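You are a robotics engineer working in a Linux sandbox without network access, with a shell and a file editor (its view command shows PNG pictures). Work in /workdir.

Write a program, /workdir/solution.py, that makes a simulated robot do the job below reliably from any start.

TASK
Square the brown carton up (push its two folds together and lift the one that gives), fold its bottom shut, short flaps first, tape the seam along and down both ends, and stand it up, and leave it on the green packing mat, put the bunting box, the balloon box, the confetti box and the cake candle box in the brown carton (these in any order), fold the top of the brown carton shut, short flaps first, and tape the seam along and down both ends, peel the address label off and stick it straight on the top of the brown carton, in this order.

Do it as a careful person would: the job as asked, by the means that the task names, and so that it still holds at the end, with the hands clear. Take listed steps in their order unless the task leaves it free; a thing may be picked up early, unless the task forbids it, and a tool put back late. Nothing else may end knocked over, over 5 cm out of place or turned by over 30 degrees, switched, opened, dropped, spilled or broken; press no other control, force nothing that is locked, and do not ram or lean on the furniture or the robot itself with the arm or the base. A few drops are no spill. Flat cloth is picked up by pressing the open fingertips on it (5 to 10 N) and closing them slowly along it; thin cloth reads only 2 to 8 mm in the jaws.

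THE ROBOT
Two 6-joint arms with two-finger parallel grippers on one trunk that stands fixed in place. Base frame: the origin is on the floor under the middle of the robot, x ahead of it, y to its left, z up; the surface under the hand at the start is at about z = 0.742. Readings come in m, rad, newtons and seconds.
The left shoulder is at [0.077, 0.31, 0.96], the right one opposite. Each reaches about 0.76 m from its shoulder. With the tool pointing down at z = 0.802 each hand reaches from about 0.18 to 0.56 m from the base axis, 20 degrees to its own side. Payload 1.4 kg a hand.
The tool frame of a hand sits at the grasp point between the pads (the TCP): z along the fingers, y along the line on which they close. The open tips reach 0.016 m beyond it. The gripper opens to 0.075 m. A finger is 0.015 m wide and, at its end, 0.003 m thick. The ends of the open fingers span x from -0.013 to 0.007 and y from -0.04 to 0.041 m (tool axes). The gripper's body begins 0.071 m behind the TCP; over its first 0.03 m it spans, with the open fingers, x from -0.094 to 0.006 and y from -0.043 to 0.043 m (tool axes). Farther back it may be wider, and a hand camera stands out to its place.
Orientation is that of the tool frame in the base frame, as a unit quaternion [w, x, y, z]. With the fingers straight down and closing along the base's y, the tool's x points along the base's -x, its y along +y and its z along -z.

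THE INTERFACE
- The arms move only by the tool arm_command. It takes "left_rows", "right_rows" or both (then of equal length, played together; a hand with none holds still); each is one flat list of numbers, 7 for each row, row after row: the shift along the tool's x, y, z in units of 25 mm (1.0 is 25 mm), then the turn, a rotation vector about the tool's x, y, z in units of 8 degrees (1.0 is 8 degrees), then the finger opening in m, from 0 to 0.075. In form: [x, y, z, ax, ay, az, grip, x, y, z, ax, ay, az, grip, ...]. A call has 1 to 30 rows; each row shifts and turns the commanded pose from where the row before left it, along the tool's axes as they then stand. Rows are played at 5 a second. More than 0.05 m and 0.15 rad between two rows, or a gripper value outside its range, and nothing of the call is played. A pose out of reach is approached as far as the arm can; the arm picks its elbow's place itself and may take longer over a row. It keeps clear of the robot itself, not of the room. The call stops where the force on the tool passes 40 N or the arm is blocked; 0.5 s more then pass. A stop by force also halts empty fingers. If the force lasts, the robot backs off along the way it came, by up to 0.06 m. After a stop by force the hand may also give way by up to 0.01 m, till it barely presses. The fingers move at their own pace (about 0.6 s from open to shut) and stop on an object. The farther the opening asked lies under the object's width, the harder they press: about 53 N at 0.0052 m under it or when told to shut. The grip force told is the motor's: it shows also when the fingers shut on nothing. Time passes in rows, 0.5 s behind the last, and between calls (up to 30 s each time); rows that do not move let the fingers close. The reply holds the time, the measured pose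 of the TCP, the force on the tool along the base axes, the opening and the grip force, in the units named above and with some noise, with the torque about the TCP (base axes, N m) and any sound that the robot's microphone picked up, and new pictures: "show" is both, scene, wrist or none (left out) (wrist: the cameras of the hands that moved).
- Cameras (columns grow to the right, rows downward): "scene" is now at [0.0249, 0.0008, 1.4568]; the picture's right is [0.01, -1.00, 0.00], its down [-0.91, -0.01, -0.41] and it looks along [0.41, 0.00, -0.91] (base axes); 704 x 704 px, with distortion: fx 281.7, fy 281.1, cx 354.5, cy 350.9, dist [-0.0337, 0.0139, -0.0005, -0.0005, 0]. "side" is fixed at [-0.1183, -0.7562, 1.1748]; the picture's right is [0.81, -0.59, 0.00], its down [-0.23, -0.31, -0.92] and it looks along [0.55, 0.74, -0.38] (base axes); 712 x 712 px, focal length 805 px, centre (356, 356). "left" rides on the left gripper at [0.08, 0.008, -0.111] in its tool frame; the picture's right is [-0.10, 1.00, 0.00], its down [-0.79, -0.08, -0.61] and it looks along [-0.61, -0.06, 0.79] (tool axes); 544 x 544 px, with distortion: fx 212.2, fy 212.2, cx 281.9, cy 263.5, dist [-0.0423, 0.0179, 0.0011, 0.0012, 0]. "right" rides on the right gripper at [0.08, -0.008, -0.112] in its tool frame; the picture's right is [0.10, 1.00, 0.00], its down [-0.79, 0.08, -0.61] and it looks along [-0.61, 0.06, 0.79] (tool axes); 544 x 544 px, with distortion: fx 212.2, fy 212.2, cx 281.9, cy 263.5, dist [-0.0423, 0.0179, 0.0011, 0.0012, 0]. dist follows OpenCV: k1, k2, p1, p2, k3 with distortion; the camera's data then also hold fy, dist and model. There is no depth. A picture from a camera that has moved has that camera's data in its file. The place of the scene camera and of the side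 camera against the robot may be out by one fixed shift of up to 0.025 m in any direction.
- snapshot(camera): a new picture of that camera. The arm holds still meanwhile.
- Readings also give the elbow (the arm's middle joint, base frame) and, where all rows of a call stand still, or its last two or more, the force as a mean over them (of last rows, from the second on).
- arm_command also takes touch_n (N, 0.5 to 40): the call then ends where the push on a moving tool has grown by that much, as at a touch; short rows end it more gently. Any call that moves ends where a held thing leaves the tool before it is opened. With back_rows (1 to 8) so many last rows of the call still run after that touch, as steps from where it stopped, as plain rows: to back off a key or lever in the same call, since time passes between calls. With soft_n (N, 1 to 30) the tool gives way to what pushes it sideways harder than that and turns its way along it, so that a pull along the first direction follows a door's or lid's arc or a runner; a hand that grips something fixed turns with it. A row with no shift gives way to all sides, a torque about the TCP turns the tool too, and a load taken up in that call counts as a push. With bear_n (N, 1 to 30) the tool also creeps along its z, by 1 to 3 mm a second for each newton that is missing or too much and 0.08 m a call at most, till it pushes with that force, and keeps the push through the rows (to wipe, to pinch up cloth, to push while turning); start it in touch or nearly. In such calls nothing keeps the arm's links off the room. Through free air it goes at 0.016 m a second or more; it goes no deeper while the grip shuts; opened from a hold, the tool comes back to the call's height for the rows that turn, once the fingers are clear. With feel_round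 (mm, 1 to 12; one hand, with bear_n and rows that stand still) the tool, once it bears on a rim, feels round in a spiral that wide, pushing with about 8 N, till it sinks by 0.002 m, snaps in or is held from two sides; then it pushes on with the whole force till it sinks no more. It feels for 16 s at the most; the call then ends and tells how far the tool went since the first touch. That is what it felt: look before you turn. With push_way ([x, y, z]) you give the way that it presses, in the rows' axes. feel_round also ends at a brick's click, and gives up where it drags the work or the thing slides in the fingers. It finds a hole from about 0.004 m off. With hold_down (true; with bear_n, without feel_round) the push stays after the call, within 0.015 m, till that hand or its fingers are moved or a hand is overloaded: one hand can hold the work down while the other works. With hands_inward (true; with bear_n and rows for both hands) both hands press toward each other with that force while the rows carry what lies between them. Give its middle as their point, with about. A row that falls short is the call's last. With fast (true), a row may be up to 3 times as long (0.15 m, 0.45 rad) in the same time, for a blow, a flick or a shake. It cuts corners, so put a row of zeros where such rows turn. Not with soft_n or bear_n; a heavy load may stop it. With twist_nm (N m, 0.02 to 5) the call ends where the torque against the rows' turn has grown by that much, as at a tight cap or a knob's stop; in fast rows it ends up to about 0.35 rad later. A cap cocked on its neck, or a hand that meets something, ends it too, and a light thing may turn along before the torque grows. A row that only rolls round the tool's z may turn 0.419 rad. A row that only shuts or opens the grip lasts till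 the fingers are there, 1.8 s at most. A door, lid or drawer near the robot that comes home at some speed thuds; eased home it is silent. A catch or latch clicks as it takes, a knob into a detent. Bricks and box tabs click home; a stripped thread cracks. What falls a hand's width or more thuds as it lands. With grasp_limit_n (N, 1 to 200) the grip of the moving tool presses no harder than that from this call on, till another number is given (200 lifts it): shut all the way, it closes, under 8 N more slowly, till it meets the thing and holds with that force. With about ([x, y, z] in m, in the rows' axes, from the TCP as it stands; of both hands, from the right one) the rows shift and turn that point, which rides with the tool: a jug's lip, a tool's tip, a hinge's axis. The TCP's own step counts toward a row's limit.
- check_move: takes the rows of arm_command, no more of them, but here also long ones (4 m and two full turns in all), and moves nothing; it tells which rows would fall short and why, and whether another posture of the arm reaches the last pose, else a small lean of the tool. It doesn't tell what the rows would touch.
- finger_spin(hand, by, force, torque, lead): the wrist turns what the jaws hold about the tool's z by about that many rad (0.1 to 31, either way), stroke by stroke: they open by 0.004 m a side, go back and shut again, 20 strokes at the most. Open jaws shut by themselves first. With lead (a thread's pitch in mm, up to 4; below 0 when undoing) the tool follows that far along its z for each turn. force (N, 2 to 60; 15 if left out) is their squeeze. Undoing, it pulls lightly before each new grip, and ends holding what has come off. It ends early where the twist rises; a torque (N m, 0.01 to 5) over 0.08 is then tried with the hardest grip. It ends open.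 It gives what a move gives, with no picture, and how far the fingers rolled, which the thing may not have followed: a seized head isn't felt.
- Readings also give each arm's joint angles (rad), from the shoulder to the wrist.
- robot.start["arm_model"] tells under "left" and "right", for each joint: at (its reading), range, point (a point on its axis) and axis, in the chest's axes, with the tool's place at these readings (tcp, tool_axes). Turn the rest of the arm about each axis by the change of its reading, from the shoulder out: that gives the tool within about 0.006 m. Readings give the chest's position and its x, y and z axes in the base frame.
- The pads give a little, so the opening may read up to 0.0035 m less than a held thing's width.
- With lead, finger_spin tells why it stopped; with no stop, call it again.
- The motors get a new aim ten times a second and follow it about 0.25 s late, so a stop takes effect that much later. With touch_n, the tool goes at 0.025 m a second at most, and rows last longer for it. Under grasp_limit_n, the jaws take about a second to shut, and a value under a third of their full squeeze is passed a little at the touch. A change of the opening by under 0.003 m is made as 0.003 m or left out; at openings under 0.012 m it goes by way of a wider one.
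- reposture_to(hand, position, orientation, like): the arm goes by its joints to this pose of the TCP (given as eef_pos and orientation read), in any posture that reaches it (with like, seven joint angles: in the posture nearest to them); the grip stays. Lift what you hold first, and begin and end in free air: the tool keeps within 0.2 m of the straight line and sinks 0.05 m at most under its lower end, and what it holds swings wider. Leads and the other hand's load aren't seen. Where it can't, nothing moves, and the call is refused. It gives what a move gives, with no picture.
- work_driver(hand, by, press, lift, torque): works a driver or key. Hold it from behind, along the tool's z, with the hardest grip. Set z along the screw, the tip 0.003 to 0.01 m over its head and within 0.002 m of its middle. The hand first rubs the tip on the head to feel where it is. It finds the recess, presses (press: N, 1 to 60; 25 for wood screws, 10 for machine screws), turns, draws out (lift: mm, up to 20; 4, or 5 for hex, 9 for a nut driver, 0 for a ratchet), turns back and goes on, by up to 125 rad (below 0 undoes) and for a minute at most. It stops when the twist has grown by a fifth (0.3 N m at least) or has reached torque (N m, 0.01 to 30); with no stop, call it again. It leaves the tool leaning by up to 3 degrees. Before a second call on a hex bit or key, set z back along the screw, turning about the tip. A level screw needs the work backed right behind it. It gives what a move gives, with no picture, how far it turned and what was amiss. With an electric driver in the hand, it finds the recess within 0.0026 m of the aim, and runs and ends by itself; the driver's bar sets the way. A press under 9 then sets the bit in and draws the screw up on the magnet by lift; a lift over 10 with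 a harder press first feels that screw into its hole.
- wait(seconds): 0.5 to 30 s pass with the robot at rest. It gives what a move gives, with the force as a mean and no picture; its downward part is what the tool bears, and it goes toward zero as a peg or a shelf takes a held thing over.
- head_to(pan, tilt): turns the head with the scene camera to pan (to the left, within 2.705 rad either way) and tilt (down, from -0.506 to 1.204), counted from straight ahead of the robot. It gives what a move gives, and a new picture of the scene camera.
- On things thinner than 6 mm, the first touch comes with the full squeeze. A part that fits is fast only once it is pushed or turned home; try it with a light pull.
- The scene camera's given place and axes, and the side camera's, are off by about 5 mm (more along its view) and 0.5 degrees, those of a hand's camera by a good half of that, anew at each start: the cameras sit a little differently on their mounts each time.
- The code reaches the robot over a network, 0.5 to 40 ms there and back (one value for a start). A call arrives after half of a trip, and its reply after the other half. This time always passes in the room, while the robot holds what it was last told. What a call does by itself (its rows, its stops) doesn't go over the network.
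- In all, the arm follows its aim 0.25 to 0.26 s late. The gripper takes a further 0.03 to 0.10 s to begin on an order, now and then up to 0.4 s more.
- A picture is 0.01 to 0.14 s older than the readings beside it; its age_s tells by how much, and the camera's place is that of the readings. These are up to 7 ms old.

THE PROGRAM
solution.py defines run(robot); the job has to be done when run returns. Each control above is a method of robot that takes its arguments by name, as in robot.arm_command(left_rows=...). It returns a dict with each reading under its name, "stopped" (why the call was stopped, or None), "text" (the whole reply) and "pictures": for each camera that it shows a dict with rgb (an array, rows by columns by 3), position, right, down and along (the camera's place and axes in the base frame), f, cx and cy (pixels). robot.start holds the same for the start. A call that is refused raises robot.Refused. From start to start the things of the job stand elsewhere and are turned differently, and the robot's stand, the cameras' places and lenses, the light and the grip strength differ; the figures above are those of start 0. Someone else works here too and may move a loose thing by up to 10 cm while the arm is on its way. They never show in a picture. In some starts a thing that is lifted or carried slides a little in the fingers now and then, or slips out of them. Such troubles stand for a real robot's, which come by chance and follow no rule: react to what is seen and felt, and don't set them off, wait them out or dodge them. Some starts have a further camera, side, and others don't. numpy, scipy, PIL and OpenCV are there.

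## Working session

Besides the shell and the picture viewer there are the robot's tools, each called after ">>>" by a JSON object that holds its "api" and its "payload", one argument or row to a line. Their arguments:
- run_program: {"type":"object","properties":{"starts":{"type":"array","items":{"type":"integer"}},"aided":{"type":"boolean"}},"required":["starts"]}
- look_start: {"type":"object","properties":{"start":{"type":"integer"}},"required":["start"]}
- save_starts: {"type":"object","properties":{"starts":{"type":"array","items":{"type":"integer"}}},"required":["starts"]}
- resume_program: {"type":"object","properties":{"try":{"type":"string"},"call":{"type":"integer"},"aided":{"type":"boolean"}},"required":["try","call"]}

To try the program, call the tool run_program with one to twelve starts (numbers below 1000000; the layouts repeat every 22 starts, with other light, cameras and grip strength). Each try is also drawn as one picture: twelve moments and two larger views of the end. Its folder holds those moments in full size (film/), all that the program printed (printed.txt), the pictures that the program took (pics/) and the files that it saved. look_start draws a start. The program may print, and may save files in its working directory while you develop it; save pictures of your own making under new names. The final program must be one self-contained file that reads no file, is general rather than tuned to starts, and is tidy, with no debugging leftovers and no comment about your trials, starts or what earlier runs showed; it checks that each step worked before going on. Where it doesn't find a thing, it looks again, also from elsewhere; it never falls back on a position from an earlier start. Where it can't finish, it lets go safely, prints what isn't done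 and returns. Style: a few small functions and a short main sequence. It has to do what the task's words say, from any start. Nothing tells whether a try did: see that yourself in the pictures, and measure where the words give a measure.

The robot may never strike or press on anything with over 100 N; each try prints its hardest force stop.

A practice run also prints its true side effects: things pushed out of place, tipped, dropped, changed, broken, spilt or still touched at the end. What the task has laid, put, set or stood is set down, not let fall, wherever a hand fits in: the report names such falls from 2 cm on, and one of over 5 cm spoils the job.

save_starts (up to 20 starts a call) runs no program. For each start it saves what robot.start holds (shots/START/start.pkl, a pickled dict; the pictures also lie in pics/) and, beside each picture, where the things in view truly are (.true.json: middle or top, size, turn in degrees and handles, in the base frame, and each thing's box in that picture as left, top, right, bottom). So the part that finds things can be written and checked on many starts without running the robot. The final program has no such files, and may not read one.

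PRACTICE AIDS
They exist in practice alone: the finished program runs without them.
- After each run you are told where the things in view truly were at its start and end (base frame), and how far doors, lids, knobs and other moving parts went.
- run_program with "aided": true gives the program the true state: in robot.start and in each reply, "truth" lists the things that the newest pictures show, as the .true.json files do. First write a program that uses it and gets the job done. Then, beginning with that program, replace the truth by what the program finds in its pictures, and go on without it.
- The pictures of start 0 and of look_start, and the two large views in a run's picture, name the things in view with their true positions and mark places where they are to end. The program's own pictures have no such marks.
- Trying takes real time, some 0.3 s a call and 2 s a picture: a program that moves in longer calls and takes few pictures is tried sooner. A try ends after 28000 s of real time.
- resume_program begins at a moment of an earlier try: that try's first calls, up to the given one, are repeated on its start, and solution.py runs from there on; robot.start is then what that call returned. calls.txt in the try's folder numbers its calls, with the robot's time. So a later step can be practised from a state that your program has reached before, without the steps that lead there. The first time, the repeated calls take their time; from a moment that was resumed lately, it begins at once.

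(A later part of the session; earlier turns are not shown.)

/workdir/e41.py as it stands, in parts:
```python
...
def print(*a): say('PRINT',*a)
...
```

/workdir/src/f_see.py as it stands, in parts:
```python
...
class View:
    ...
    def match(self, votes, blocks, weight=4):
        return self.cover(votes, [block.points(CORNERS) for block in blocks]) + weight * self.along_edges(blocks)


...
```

```bash
cd /workdir; for d in runs/099_start* runs/090_start2[2-5]; do echo -n "$d "; stat -c '%y' $d/log.txt $d/film.png | cut -c12-19 | tr '\n' ' '; ls $d/pics | grep -c png; done; nproc; sed -n 735,765p runs/099_start45/trace.txt | cut -c1-190; sed -n 522,531p runs/099_start35/trace.txt | cut -c1-160; grep -h "left the tool" runs/0[5-9]*/log.txt | wc -l;  for f in $(grep -l "left the tool" runs/0[7-9]*/log.txt); do grep -A2 "left the tool" $f | grep "trouble" | sed "s|^|$f |" | cut -c1-190; done
```

```text
runs/099_start30 03:24:30 00:00:00 195
runs/099_start31 03:19:42 00:00:00 167
runs/099_start32 03:19:49 00:00:00 170
runs/099_start33 03:23:35 00:00:00 191
runs/099_start34 02:54:02 00:00:00 53
runs/099_start35 03:31:39 00:00:00 225
runs/099_start36 03:23:40 00:00:00 177
runs/099_start37 03:21:37 00:00:00 173
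runs/099_start38 02:48:56 00:00:00 15
runs/099_start39 02:54:31 00:00:00 53
runs/099_start45 03:28:12 00:00:00 214
runs/099_start65 02:53:04 00:00:00 43
runs/090_start22 23:01:50 00:00:00 167
runs/090_start23 22:26:16 00:00:00 54
runs/090_start24 23:08:01 00:00:00 200
runs/090_start25 22:43:48 00:00:00 297
2
735 0s label/head_view snapshot scene 
736 1584s take_gun/reach_for/travel rows9 | R tip [ 453 -367  810] f [-2  0  0] o 0.0499 
737 1584s take_gun/reach_for/settle rows2 | R tip [ 454 -366  796] f [ 0 -1  0] o 0.0499 
738 1585s take_gun/reach_for/settle rows2 | R tip [ 451 -367  794] f [1 0 0] o 0.0499 
739 0s take_gun/reach_for/look snapshot right 
740 1587s put_gun_back/move_gun/take_gun rows5 | R tip [ 447 -367  748] f [0 0 0] o 0.0499 
741 1588s move_gun/take_gun/grip rows2 | R tip [ 447 -368  748] f [1 1 2] o 0.0218 
742 1592s put_gun_back/move_gun rows23 | R tip [ 520 -402  813] f [-3  0  1] o 0.0000 roller s -513 x 109 z -2 rise -5 tq -0.00 tilt -87.0 yaw -1.5 
743 1593s withdraw/retreat rows3 | R tip [ 520 -402  813] f [0 0 0] o 0.0150 
744 1595s withdraw/retreat rows5 | R tip [ 509 -398  860] f [0 1 0] o 0.0150 
745 1596s withdraw/park/reset reposture_to 
746 1598s withdraw/park/travel rows10 | R tip [ 200 -503  973] f [0 0 0] o 0.0150 
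747 1599s withdraw/park/reset reposture_to 
748 0s see/head_view snapshot scene 
749 0s seen_log/true_carton/tell snapshot side 
750 1605s take_gun/reach_for/travel rows11 | R tip [ 500 -369  811] f [-2  0  1] o 0.0500 
751 1606s take_gun/reach_for/settle rows2 | R tip [ 500 -368  797] f [ 0 -1  1] o 0.0500 
752 1606s take_gun/reach_for/settle rows2 | R tip [ 499 -369  793] f [0 0 0] o 0.0500 
753 0s take_gun/reach_for/look snapshot right 
754 1608s put_gun_back/move_gun/take_gun rows5 | R tip [ 499 -369  749] f [0 1 0] o 0.0500 
755 1609s move_gun/take_gun/grip rows2 | R tip [ 498 -371  747] f [1 0 2] o 0.0218 
756 1613s put_gun_back/move_gun rows17 | R tip [ 552 -422  810] f [ 0 -1 -4] o 0.0218 roller s -445 x 199 z -11 rise -6 tq -0.05 tilt -88.8 yaw -0.9 
757 1614s move_gun/set_down/travel rows1 | R tip [ 553 -421  811] f [-4  1 -4] o 0.0218 roller s -444 x 201 z -10 rise -5 tq -0.05 tilt -88.9 yaw -0.8 
758 1615s move_gun/set_down/settle rows2 | R tip [ 553 -421  812] f [-3  1 -4] o 0.0218 roller s -444 x 201 z -9 rise -6 tq -0.09 tilt -88.8 yaw -0.9 
759 1616s move_gun/set_down/settle rows2 | R tip [ 556 -419  810] f [3 0 0] o 0.0000 roller s -442 x 203 z -6 rise -14 tq 0.01 tilt -87.8 yaw -0.9 
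760 1617s withdraw/retreat rows3 | R tip [ 555 -419  810] f [0 0 0] o 0.0150 
761 1619s withdraw/retreat rows5 | R tip [ 545 -419  857] f [-1  0 -1] o 0.0150 
762 1620s withdraw/park/reset reposture_to 
763 1622s withdraw/park/travel rows11 | R tip [ 198 -501  974] f [ 1 -1  0] o 0.0150 
764 1623s withdraw/park/reset reposture_to 
765 0s see/head_view snapshot scene 
522 1142s take_box/reach_for/travel rows9 | R tip [ 382 -379  813] f [0 0 1] o 0.0749 
523 1143s take_box/reach_for/settle rows2 | R tip [ 381 -378  799] f [0 0 2] o 0.0749 
524 1144s take_box/reach_for/settle rows2 | R tip [ 384 -382  801] f [-1  0  0] o 0.0749 
525 0s take_box/reach_for/look snapshot right 
526 1146s fill/stow/take_box rows4 | R tip [ 384 -382  756] f [0 0 2] o 0.0749 
527 1148s stow/take_box/grip rows2 | R tip [ 385 -382  755] f [0 0 0] o 0.0497 
528 1150s fill/stow/take_box rows4 | R tip [ 385 -382  815] f [ 0  1 -1] o 0.0479 
529 1151s fill/stow/travel rows22 | R tip [ 386 -382  822] f [ 0  0 -1] o 0.0281 
530 1152s withdraw/retreat rows3 | R tip [ 386 -381  822] f [0 0 0] o 0.0428 
531 1154s withdraw/retreat rows5 | R tip [ 385 -382  882] f [ 0  0 -1] o 0.0428 
21
runs/085_start0/log.txt !! trouble a move was stopped ['make_room', 'g', 'set_aside', 'take_box', 'move', 'move', 'play', 'play']
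runs/085_start2/log.txt !! trouble a move was stopped ['make_room', 'g', 'set_aside', 'take_box', 'move', 'move', 'play', 'play']
runs/085_start4/log.txt !! trouble a move was stopped ['make_room', 'g', 'set_aside', 'take_box', 'move', 'move', 'play', 'play']
runs/085_start4/log.txt !! trouble a move was stopped ['make_room', 'g', 'set_aside', 'take_box', 'move', 'move', 'play', 'play']
runs/088_start11/log.txt !! trouble a move was stopped ['<lambda>', 'close', 'seal', 'g', 'tape', 'move', 'move', 'play', 'play']
runs/088_start12/log.txt !! trouble a move was stopped ['<lambda>', 'close', 'seal', 'g', 'tape', 'set_down', 'travel', 'play', 'play']
runs/088_start14/log.txt !! trouble a move was stopped ['<lambda>', 'close', 'seal', 'g', 'tape', 'travel', 'play', 'play']
runs/088_start15/log.txt !! trouble a move was stopped ['<lambda>', 'close', 'seal', 'g', 'tape', 'move', 'move', 'play', 'play']
runs/088_start8/log.txt !! trouble a move was stopped ['<lambda>', 'close', 'seal', 'g', 'tape', 'move', 'move', 'play', 'play']
runs/088_start8/log.txt !! trouble a move was stopped ['<lambda>', 'close', 'g', 'move_gun', 'move', 'move', 'play', 'play']
runs/088_start9/log.txt !! trouble a move was stopped ['<lambda>', 'close', 'seal', 'g', 'tape', 'move', 'move', 'play', 'play']
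runs/090_start23/log.txt !! trouble a move was stopped ['make_room', 'g', 'set_aside', 'take_box', 'move', 'move', 'play', 'play']
runs/090_start24/log.txt !! trouble a move was stopped ['fill', 'g', 'stow', 'travel', 'play', 'play']
runs/090_start25/log.txt !! trouble a move was stopped ['<lambda>', 'close', 'g', 'move_gun', 'move', 'move', 'play', 'play']
runs/090_start25/log.txt !! trouble a move was stopped ['<lambda>', 'close', 'seal', 'g', 'tape', 'settle', 'move', 'move', 'play', 'play']
runs/099_start33/log.txt !! trouble a move was stopped ['<lambda>', 'close', 'make_room', 'g', 'set_aside', 'take_box', 'move', 'move', 'play', 'play']
runs/099_start35/log.txt !! trouble a move was stopped ['make_room', 'g', 'set_aside', 'take_box', 'move', 'move', 'play', 'play']
runs/099_start35/log.txt !! trouble a move was stopped ['fill', 'g', 'stow', 'travel', 'play', 'play']
runs/099_start45/log.txt !! trouble a move was stopped ['put_gun_back', 'g', 'move_gun', 'move', 'move', 'play', 'play']
runs/099_start45/log.txt !! trouble a move was stopped ['put_gun_back', 'g', 'move_gun', 'set_down', 'settle', 'move', 'move', 'play', 'play']
```

```bash
cd /workdir; grep -h "   wrist" runs/099_start*/log.txt | python3 -c "
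import sys,re,numpy as np,collections
D=collections.defaultdict(list)
for l in sys.stdin:
    m=re.match(r'\s+wrist (.*?) ([\d.]+) best ([\d.]+) at (-?\d+) open ([\d.]+) \[(.*)\]',l)
    if m and float(m[3])>0.5: D[m[1]].append((float(m[3]),int(m[4]),*map(float,m[6].split())))
for k,v in D.items():
    v=np.array(v); print(k,len(v),'best min %.2f'%v[:,0].min(),'shift sd %.1f'%v[:,1].std(),'true y mean %.1f sd %.1f max %.0f'%(v[:,3].mean(),v[:,3].std(),abs(v[:,3]).max()),'shift-true mean %.1f sd %.1f max %.0f'%((v[:,1]-v[:,3]).mean(),(v[:,1]-v[:,3]).std(),abs(v[:,1]-v[:,3]).max()),'true x sd %.1f'%v[:,2].std())
    if k=='gun': print(v[:,[1,3]].T.astype(int))
"; grep -h "seat" runs/099_start*/log.txt | awk '{printf "%s ", $2}'; grep -h "wrist gun" runs/099_start*/log.txt | awk '{print $9}' | sort | uniq -c;  grep -B3 -A3 "left the tool" runs/090_start24/log.txt | cut -c1-150; grep -n "fill/stow/travel" runs/090_start24/trace.txt | cut -c1-140
```

```text
confetti box 17 best min 0.89 shift sd 3.0 true y mean 0.2 sd 0.9 max 2 shift-true mean 0.6 sd 2.8 max 5 true x sd 0.8
cake candle box 15 best min 0.89 shift sd 2.7 true y mean -0.6 sd 0.7 max 2 shift-true mean -1.1 sd 2.3 max 7 true x sd 0.9
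balloon box 18 best min 0.84 shift sd 2.0 true y mean 0.6 sd 1.1 max 3 shift-true mean 0.7 sd 1.7 max 4 true x sd 1.2
gun 39 best min 0.76 shift sd 3.0 true y mean 0.5 sd 2.4 max 5 shift-true mean -1.7 sd 1.6 max 5 true x sd 1.5
[[-2 -2  2 -4 -4  0 -6 -6  2 -2  0 -6 -4  0  2  2 -4 -4 -4 -4  2 -2 -2  0
   0  0 -6 -4  0  6  4  4  2 -4  0  0 -4  0 -2]
 [ 2 -1  4 -2 -1  0 -3 -3  2  0  2 -2 -1  0  5  5 -1  0  1 -2  2  0 -2  2
  -1  3 -3 -4  0  5  4  3  0 -2  3  2 -2  2  1]]
bunting box 33 best min 0.81 shift sd 4.4 true y mean 0.9 sd 3.7 max 8 shift-true mean -0.8 sd 1.7 max 4 true x sd 0.8
0.952 0.948 0.963 0.949 0.964 0.948 0.960 0.949 0.948 0.956 0.963 0.965 0.959 0.962 0.959 0.965 0.952 0.964 0.951 0.957 0.961       3 0.036
     36 0.050
   gun: aim 3 read 3 true centre 3 handle 5 roller~1 f 7
   strip True [{'rip'}, {'rip'}, {'rip'}, {'rip'}, set()] {'rip'} last z -59
   [333] text: heard: snap
   [334] stop: stopped in row 22 (right hand): the held thing left the tool; the commanded pose is now the measured one
   [334] text: heard: thud
PRINT a move was stopped: looking again
!! trouble a move was stopped ['<lambda>', 'close', 'seal', 'g', 'tape', 'set_down', 'travel', 'play', 'play']
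--
> stow balloon box
   stow balloon box 0.006 blk0/ball13@4 0.001, blk1/ball32@4 0.003, blk7/ball32@3 0.003 | blk0/ball2@0 0.022
   wrist balloon box 0.94 [ 2. -1.  0.]
   [433] stop: stopped in row 5 (right hand): the held thing left the tool; the commanded pose is now the measured one
PRINT a move was stopped: looking again
!! trouble a move was stopped ['fill', 'g', 'stow', 'travel', 'play', 'play']
   refind balloon box False (np.float64(0.9031445104978002), array([ 0.379, -0.529,  0.758]))
400:400 798s fill/stow/travel rows17 | L tip [456 -74 956] f [-1  1 -1] o 0.0436 
416:416 844s fill/stow/travel rows17 | L tip [456 -75 959] f [-3  0 -2] o 0.0512 
433:433 892s fill/stow/travel rows23 | R tip [ 329 -473  944] f [0 0 0] o 0.0322 
457:457 978s fill/stow/travel rows23 | R tip [448  68 964] f [-1 -2 -1] o 0.0490 
474:474 1028s fill/stow/travel rows27 | R tip [449  72 963] f [-3 -1 -2] o 0.0488 
```

```bash
cd /workdir; ls; wc -l src/*.py; cat cfg.py; cat build.sh
```

```text
D7.pkl
LAY.pkl
__pycache__
a1.py
a2.py
b1.py
build.sh
cfg.py
dev.py
dg.sh
dry.py
e1.py
e10.py
e11.py
e12.py
e13.py
e14.py
e15.py
e16.py
e17.py
e18.py
e19.py
e2.py
e20.py
e21.py
e22.py
e23.py
e24.py
e25.py
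e26.py
e27.py
e28.py
e29.py
e3.py
e30.py
e31.py
e32.py
e33.py
e34.py
e35.py
e4.py
e40.py
e41.py
e42.py
e43.py
e5.py
e6.py
e7.py
e8.py
e9.py
ed.py
g1.py
k1.py
k10.py
k11.py
k12.py
k13.py
k14.py
k15.py
k16.py
k17.py
k18.py
k19.py
k2.py
k20.py
k21.py
k22.py
k23.py
k24.py
k25.py
k3.py
k30.py
k4.py
k5.py
k6.py
k7.py
k8.py
k9.py
kin.py
last.sh
lay.py
lg.sh
lib.py
lib0.py
m.png
mont.py
p1.py
pics
runs
scan.py
shots
solution.py
src
start0
t1.py
t2.py
tgrid.py
tools_montage.py
top.py
tr.sh
v
vd.py
vis0.py
   165 src/a_geom.py
   125 src/b_cam.py
   241 src/c_move.py
   187 src/d_plan.py
   101 src/e_carton.py
   232 src/f_see.py
   195 src/f_watch.py
    70 src/g_handle.py
   146 src/h_square.py
   163 src/i_flaps.py
   147 src/j_gun.py
   125 src/k_boxes.py
    83 src/l_label.py
   189 src/m_job.py
   165 src/z_dev.py
  2334 total
UNTIL=0
_ft=fit_to_mat
def fit_to_mat(*a,**k):
    r=_ft(*a,**k); say('fit',r and ((r[0]*np.r_[[1000]*3,[1/DEG]*3]).round(1),(np.sqrt(np.diag(r[1]))*np.r_[[1000]*3,[1/DEG]*3]).round(1),np.linalg.eigvalsh(r[1]).min())); return r
_look=Rig.look
def look(rig,h):
    r=_look(rig,h); say(h.side,((h.error-ERROR_MEAN)/ERROR_SPREAD).round(1),h.room(parked(h)),joints_for(h.side,*h.to_reading(parked(h)))[0]); return r
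Rig.look=look
#!/bin/bash
cd /workdir; cat src/[a-y]_*.py src/z_dev.py ${1:-e41.py} | sed '/^#CFG/r cfg.py' > solution.py; python3 -m py_compile solution.py
```

```bash
cd /workdir; cat src/k_boxes.py src/m_job.py
```

```text
# ---------------------------------------------------------------- the boxes

def box_grip(box, pitch, along, opening, roll=0):
    """The pose that has the box between the pads, along so far from its middle, the fingers pointing down toward its x."""
    height = max(box.half[2] - 0.008, 0.019 - box.half[2] + 0.4 * opening * abs(np.sin(roll * DEG)))
    return box.p + box.R @ V(along, 0, height), box.R @ rot(roll * DEG * X) @ lean(0, pitch), opening


def both_ways(box):
    return box, Block(box.p, box.R @ rot(np.pi * Z), box.half)


def filling(box):
    """Balls of no size all over the box."""
    return np.column_stack([box.points(np.array(list(product((-1, -0.5, 0, 0.5, 1), (-1, 0, 1), (-1, 1))))), np.zeros(30)])


def take_box(rig, hand, name, pose, blocks):
    """Grip the box in this pose and lift it."""
    reach_for(rig, hand, name, pose, blocks)
    rig.move({hand: [pose]}, speed=0.08, rest=1)
    rig.grip(hand, 0.0, grasp_limit_n=12)
    check_grip(hand, name)
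    corners = rig.things.pop(name).points(np.array(list(product((-1, 0, 1), (-1, 1), (-1, 1)))))
    hand.hold(np.column_stack([(corners - pose[0]) @ pose[1], np.zeros(len(corners))]), 0.4, source=pose)
    rig.move({hand: [raised(pose, 0.06)[:2]]}, speed=0.1)
    check_grip(hand, name)


def check_grip(hand, name):
    if abs(hand.opening + 0.001 - BOXES[name][1]) > 0.005:
        raise Failed(f"the {name} isn't in the fingers")


def easy_to_take(hand, box, around):
    """Whether the slanting grip with which a box is laid in the carton has room here."""
    return any(margin(hand, [pick, raised(pick, 0.06)], around, floor=0.006) > 0.006
               for pick in [box_grip(side, 50, 0.015, OPEN) for side in both_ways(box)])


def lies_well(rig, hand, name, box, reserved):
    """Whether a box that lies so is out of the reserved blocks, and easy to take."""
    others = [thing for key, thing in rig.things.items() if key != name]
    return min(block.clearance(filling(box)) for block in reserved) > 0.004 and easy_to_take(hand, box, others + reserved[1:])


def set_aside(rig, carton, hand, name, reserved):
    """Move the box to the nearest spot where it lies well."""
    box, blocks = rig.things[name], carton.blocks()
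    others = [thing for key, thing in rig.things.items() if key != name]

    def free(there):
        P, roomy = filling(there)[:, :3] - rig.mat, Block(there.p, there.R, there.half + (0.008, 0.008, 0))
        return (P[:, 0].min() > -0.185 and abs(P[:, 1]).max() < 0.625
                and min(block.clearance(filling(there)) for block in others + blocks) > 0.035 and lies_well(rig, hand, name, roomy, reserved))

    spots = [Block(V(x, hand.s * y, box.p[2]), rot(yaw * DEG * Z), box.half)
             for x in rig.mat[0] + np.arange(-0.15, 0.2, 0.02) for y in np.arange(0.25, 0.71, 0.025) for yaw in (0, 90, 45, -45)]
    spots.sort(key=lambda there: np.linalg.norm(there.p - box.p) - 0.5 * abs(there.p[1]))
    picks = [((pitch, along), box_grip(start, pitch, along, OPEN, roll))
             for roll, along, pitch, start in product((0, 12, -12, 22, -22), (0, 0.018, -0.018), (85, 65, 45), both_ways(box))]
    picks = [(grip, pick) for grip, pick in picks
             if margin(hand, [pick, raised(pick, 0.06), (*pick[:2], 2 * box.half[1])], others + blocks, floor=0.004) > 0.004]
    picks = (picks[5 * rig.troubled % max(len(picks), 1):] + picks)[:3]
    ways = ([pick, *[raised(box_grip(end, *grip, OPEN), height) for height in (0.06, 0.002)]]
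            for there in filter(free, spots) for grip, pick in picks for end in both_ways(there))
    pick, _, place = choose(hand, ways, others + blocks, enough=0.004)
    take_box(rig, hand, name, pick, blocks)
    set_down(rig, hand, place, blocks)
    return carton


def stowing(hand, carton, box, row):
    """Ways to lay a box flat in the carton's half that is farther from the hand, in the far row (1) or the near one (-1)."""
    onward, away = -hand.s * carton.seam, cross(carton.seam, Z)
    middle = carton.middle + onward * (LONG / 2 - 0.009 - box.half[0]) - (TALL / 2 - 1.5 * BOARD - box.half[2]) * Z
    places = ((0.038, 15), (0.034, 12), (0.03, 8)) if row > 0 else ((0.027, 6), (0.023, 0))
    for (across, tilt), pitch, grip in product(places, (50, 45, 55, 40), (0.064, 0.056, 0.072)):
        there = Block(middle + row * across * away + box.half[1] * np.sin(tilt * DEG) * Z,
                      rot(row * tilt * DEG * -carton.seam) @ rot(bearing(onward) * Z), box.half)
        along = min(grip - (middle - carton.middle) @ onward, box.half[0] - 0.012)
        pose = box_grip(there, pitch, along, 2 * box.half[1] + 0.006)
        yield there, (pitch, along), [(pose[0] + height * Z - row * away * inward, *pose[1:])
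                                      for height, inward in ((0.195, across), (0.14, across), (0.09, 0.7 * across), (0.045, 0.005), (0, 0))]


def stow(rig, carton, hand, name, row):
    """Put one box in the carton; on its way down to the near row, it shoves its neighbour to the far wall."""
    box, blocks = rig.things[name], carton.blocks()
    around = [thing for key, thing in rig.things.items() if key != name] + blocks
    inside = blocks + [Block(carton.spot(*block.p), carton.R @ block.R, block.half) for block in rig.stowed.values()]
    offers = []
    for there, grip, path in stowing(hand, carton, box, row):
        room = margin(hand, path, inside, floor=-0.005)
        for side in both_ways(box):
            pick = box_grip(side, *grip, OPEN)
            offers.append((min(room + 0.005, margin(hand, [pick, raised(pick, 0.06)], around)), pick, there, path))
    room, pick, there, path = max(offers, key=lambda offer: offer[0])
    say('   stow', name, '%.3f' % room, why(hand, path, inside), '|', why(hand, [pick, raised(pick, 0.06)], around))  # DEV
    if room < -0.003:
        raise Failed(f"there is no room to put the {name} in")
    take_box(rig, hand, name, pick, blocks)
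    rig.travel(hand, (*path[0][:2], 0.0), blocks)
    rig.settle({hand: path[0][:2]}, within=0.002)
    confirm(rig, carton)
    down, away = [pose[:2] for pose in path[1:]], cross(carton.seam, Z)
    if row < 0:
        low = raised(down[-1], 2 * list(rig.stowed.values())[-1].half[2] - 0.008)
        down[-1:-1] = [low, (low[0] + away * ((carton.middle - there.p) @ away - 0.004), low[1]), low]
    rig.move({hand: down[:2]}, speed=0.08)
    for nearer in (0, 0.006, 0.011):
        rig.move({hand: [(p - nearer * away, R) for p, R in down[2:]]}, speed=0.08, rest=1)
        check_grip(hand, name)
        if hand.pose[0][2] < down[-1][0][2] + 0.01:
            break
    else:
        raise Failed(f"the {name} doesn't go down")
    hand.hold()
    rig.stowed[name] = Block((V(*there.p[:2], MAT_TOP + 2 * BOARD + box.half[2]) + 0.008 * (row > 0) * away - carton.p) @ carton.R,
                             carton.R.T @ rot(bearing(carton.seam) * Z), box.half - 0.004 * Y)
    rig.grip(hand, path[-1][2])
    rig.move({hand: path[-2::-1]}, speed=0.1)
    return carton


# ---------------------------------------------------------------- the job
# Each stage looks at the carton as last seen, does the one step that is due and returns the carton as it should then be.
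# When nothing is left to do, it returns None.

def gun_rest(rig):
    """Where the gun lies between its uses, so that the right hand can take it for taping."""
    return lying_gun(V(np.clip(rig.mat[0] - 0.025, 0.47, 0.53), min(-0.38, rig.mat[1] - 0.33), TABLE_TOP + 0.025), -85 * DEG)


def gun_at(rig, goal, within, turn):
    gun = thing(rig, "gun")
    return np.linalg.norm(gun.p - goal.p) < within and abs(wrap(bearing(gun.R[:, 0]) - bearing(goal.R[:, 0]))) < turn


def thing(rig, name):
    views = other_views(rig)
    while name not in rig.things:
        view = next(views, None)
        if view is None:
            raise Failed(f"the {name} doesn't show")
        follow_things(rig, view)
    return rig.things[name]


def hand_for(rig, name):
    return rig.left if thing(rig, name).p[1] > rig.mat[1] else rig.right


def make_room(rig, carton):
    """Move the boxes out of the way of the carton and the gun."""
    low, high = min(rig.mat[1] - 0.31, -0.26), max(rig.mat[1] + 0.25, 0.24)
    reserved = [Block(V(0.5, (low + high) / 2, TABLE_TOP), np.eye(3), V(0.4, (high - low) / 2, 0.04)), gun_rest(rig)]
    if rig.troubled:
        gun = thing(rig, "gun")
        reserved.append(Block(gun.p + gun.R @ (HANDLE - 0.025 * X), gun.R, V(0.045, 0.032, 0.03)))
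    for name in sorted(set(BOXES) - set(rig.stowed), key=lambda name: -abs(thing(rig, name).p[1])):
        if not lies_well(rig, hand_for(rig, name), name, rig.things[name], reserved):
            return set_aside(rig, carton, hand_for(rig, name), name, reserved)
    return None


def square_up(rig, carton):
    if carton.skew > 68 * DEG:
        return None
    if carton.flaps["back", BOTTOM] > (-26 if rig.troubled and carton.skew < 20 * DEG else -15) * DEG:
        return raise_flap(rig, carton)
    y, angle = (0.075, 88 * DEG) if carton.skew < 23 * DEG else (-0.02, 143 * DEG)
    goal = carton.but(p=V(np.clip(rig.mat[0] - 0.04, 0.48, 0.52), rig.mat[1] + y, carton.p[2]), R=LYING)
    if carton.like(goal, 0.012, 4 * DEG):
        return fold_walls(rig, carton, angle)
    turn = rotvec(LYING @ carton.R.T)
    return shift(rig, carton, goal if np.linalg.norm(turn) < 55 * DEG else goal.placed(goal.middle, rot(turn / 2) @ carton.R))


def closing_place(rig, carton, end):
    """The carton standing with this end up, where both hands and the gun reach all round it."""
    if end == BOTTOM:
        x = np.clip(rig.mat[0] - 0.11, 0.465, 0.475)
        middle = V(x, -0.055 - (x - 0.465), MAT_TOP + TALL / 2 + FLAP)
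    else:
        x = np.clip(rig.mat[0] - 0.052, 0.46, 0.495)
        middle = V(x, np.clip(rig.mat[1] - 0.092, -0.05, 0.008 - 1.3 * max(x - 0.47, 0)), MAT_TOP + (TALL + BOARD) / 2)
    R = standing(105 * DEG, BOTTOM) if end == BOTTOM else rot(15 * DEG * Z) @ rot(np.pi * Y) @ standing(90 * DEG, BOTTOM)
    return carton.but(skew=90 * DEG).placed(middle, R).but(skew=carton.skew)


def splayed(carton):
    return max(carton.flaps[name, carton.upper] for name in (carton.near, carton.far)) < -4 * DEG


def seal(rig, carton, end):
    """Shut the long flaps and run one more strip over them."""
    carton = fold_long(rig, carton)
    park(rig, rig.right, carton)
    rig.strips[end], rig.whole_strip = rig.strips[end] + 1, False
    return tape(rig, see(rig, carton, carton), AIMS[(rig.strips[end] - 1) % len(AIMS)])


def close(rig, carton, end):
    """Fold this end shut, short flaps first, and tape it."""
    if carton.shut(end) and (rig.whole_strip or rig.strips[end] >= len(AIMS)) and shows_tape(head_view(rig), carton):
        return None
    if rig.troubled and (moved := make_room(rig, carton)):
        return moved
    if not gun_at(rig, gun_rest(rig), 0.02, 8 * DEG):
        return move_gun(rig, carton, gun_rest(rig))
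    goal = closing_place(rig, carton, end)
    if abs(carton.R[2, 1]) < 0.5:
        return upend(rig, carton, goal)
    if carton.shut(end):
        if not carton.like(goal, 0.018):
            return carry(rig, carton, goal)
        return seal(rig, carton.sprung(), end)
    if rig.troubled and carton.flaps[carton.facing(carton.seam), end] < 15 * DEG and not splayed(carton):
        return spread(rig, carton)
    if not carton.like(goal, 0.007 if rig.troubled else 0.018):
        return slide(rig, carton, goal)
    for name, least, fold in ((carton.facing(-carton.seam), 50, fold_right), (carton.facing(carton.seam), 50, fold_left), (carton.near, 25, tuck)):
        if carton.flaps[name, end] < least * DEG:
            return fold(rig, carton)
    return seal(rig, carton, end)


def loading_place(rig, carton):
    return carton.placed(V(np.clip(rig.mat[0] - 0.07, 0.445, 0.472), 0, MAT_TOP + (TALL + BOARD) / 2), rot(np.pi * Y) @ standing(90 * DEG, BOTTOM))


def stand_up(rig, carton):
    if carton.R[2, 1] > 0.5:
        return None
    if carton.R[2, 1] > -0.5:
        return upend(rig, carton, loading_place(rig, carton))
    middle = V(*closing_place(rig, carton, BOTTOM).middle[:2] + (0.042, 0.03), MAT_TOP + WIDE / 2 + BOARD)
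    return lay_over(rig, carton, carton.placed(middle, rot(np.pi / 2 * Y) @ standing(90 * DEG, BOTTOM)))


def fill(rig, carton):
    """Each hand lays its two boxes in the carton's other half, the first in the far row."""
    waiting = [name for name in BOXES if name not in rig.stowed]
    if not waiting:
        return None
    if not carton.like(loading_place(rig, carton), 0.007 if rig.troubled else 0.015, 5 * DEG):
        return slide(rig, carton, loading_place(rig, carton))
    if not rig.stowed and not splayed(carton):
        return spread(rig, carton)
    hand = hand_for(rig, waiting[0])
    if rig.troubled and (moved := make_room(rig, carton)):
        return moved
    return stow(rig, carton, hand, waiting[0], 1 if len(waiting) % 2 == 0 else -1)


def label(rig, carton):
    if not carton.like(closing_place(rig, carton, TOP), 0.02, 8 * DEG):
        return carry(rig, carton, closing_place(rig, carton, TOP))
    view, waiting = head_view(rig), label_on(thing(rig, "feeder"))
    if shows_label(view, label_spot(carton)):
        return None
    if not shows_label(view, waiting):
        raise Failed("the label doesn't show")
    return put_label(rig, carton, waiting)


def put_gun_back(rig, carton):
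    return None if gun_at(rig, rig.gun_home, 0.02, 10 * DEG) else move_gun(rig, carton, rig.gun_home)


STAGES = {"making room": (make_room, 12),
          "squaring the carton up": (square_up, 18),
          "closing and taping its bottom": (lambda rig, carton: close(rig, carton, BOTTOM), 26),
          "standing it up on the mat": (stand_up, 8),
          "putting the boxes in": (fill, 20),
          "closing and taping its top": (lambda rig, carton: close(rig, carton, TOP), 24),
          "sticking the label on": (label, 8),
          "putting the gun back": (put_gun_back, 6)}


def work(rig, stage, steps):
    """Do the stage step by step, looking after each what has come of it."""
    for _ in range(steps):
        step_log(rig, stage)  # DEV
        before = rig.carton
        try:
            expected, rig.troubled = stage(rig, before), 0
        except Failed as trouble:
            print(f"{trouble}: looking again")
            say('!! trouble', trouble, [f.name for f in traceback.extract_tb(trouble.__traceback__)][1:])  # DEV
            expected, rig.troubled = rig.carton, rig.troubled + 1
            withdraw(rig, expected)
        if expected is None:
            return
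        for hand in rig.hands:
            park(rig, hand, expected)
        see(rig, expected, before)
    raise Failed("too many tries")


def run(robot):
    rig, undone = Rig(robot), list(STAGES)
    try:
        survey(rig)
        while undone:
            work(rig, *STAGES[undone[0]])
            del undone[0]
    except Failed as trouble:
        print(f"Stopped, because {trouble}. Not done: {'; '.join(undone)}.")
        if rig.carton:
            withdraw(rig, rig.carton)
```

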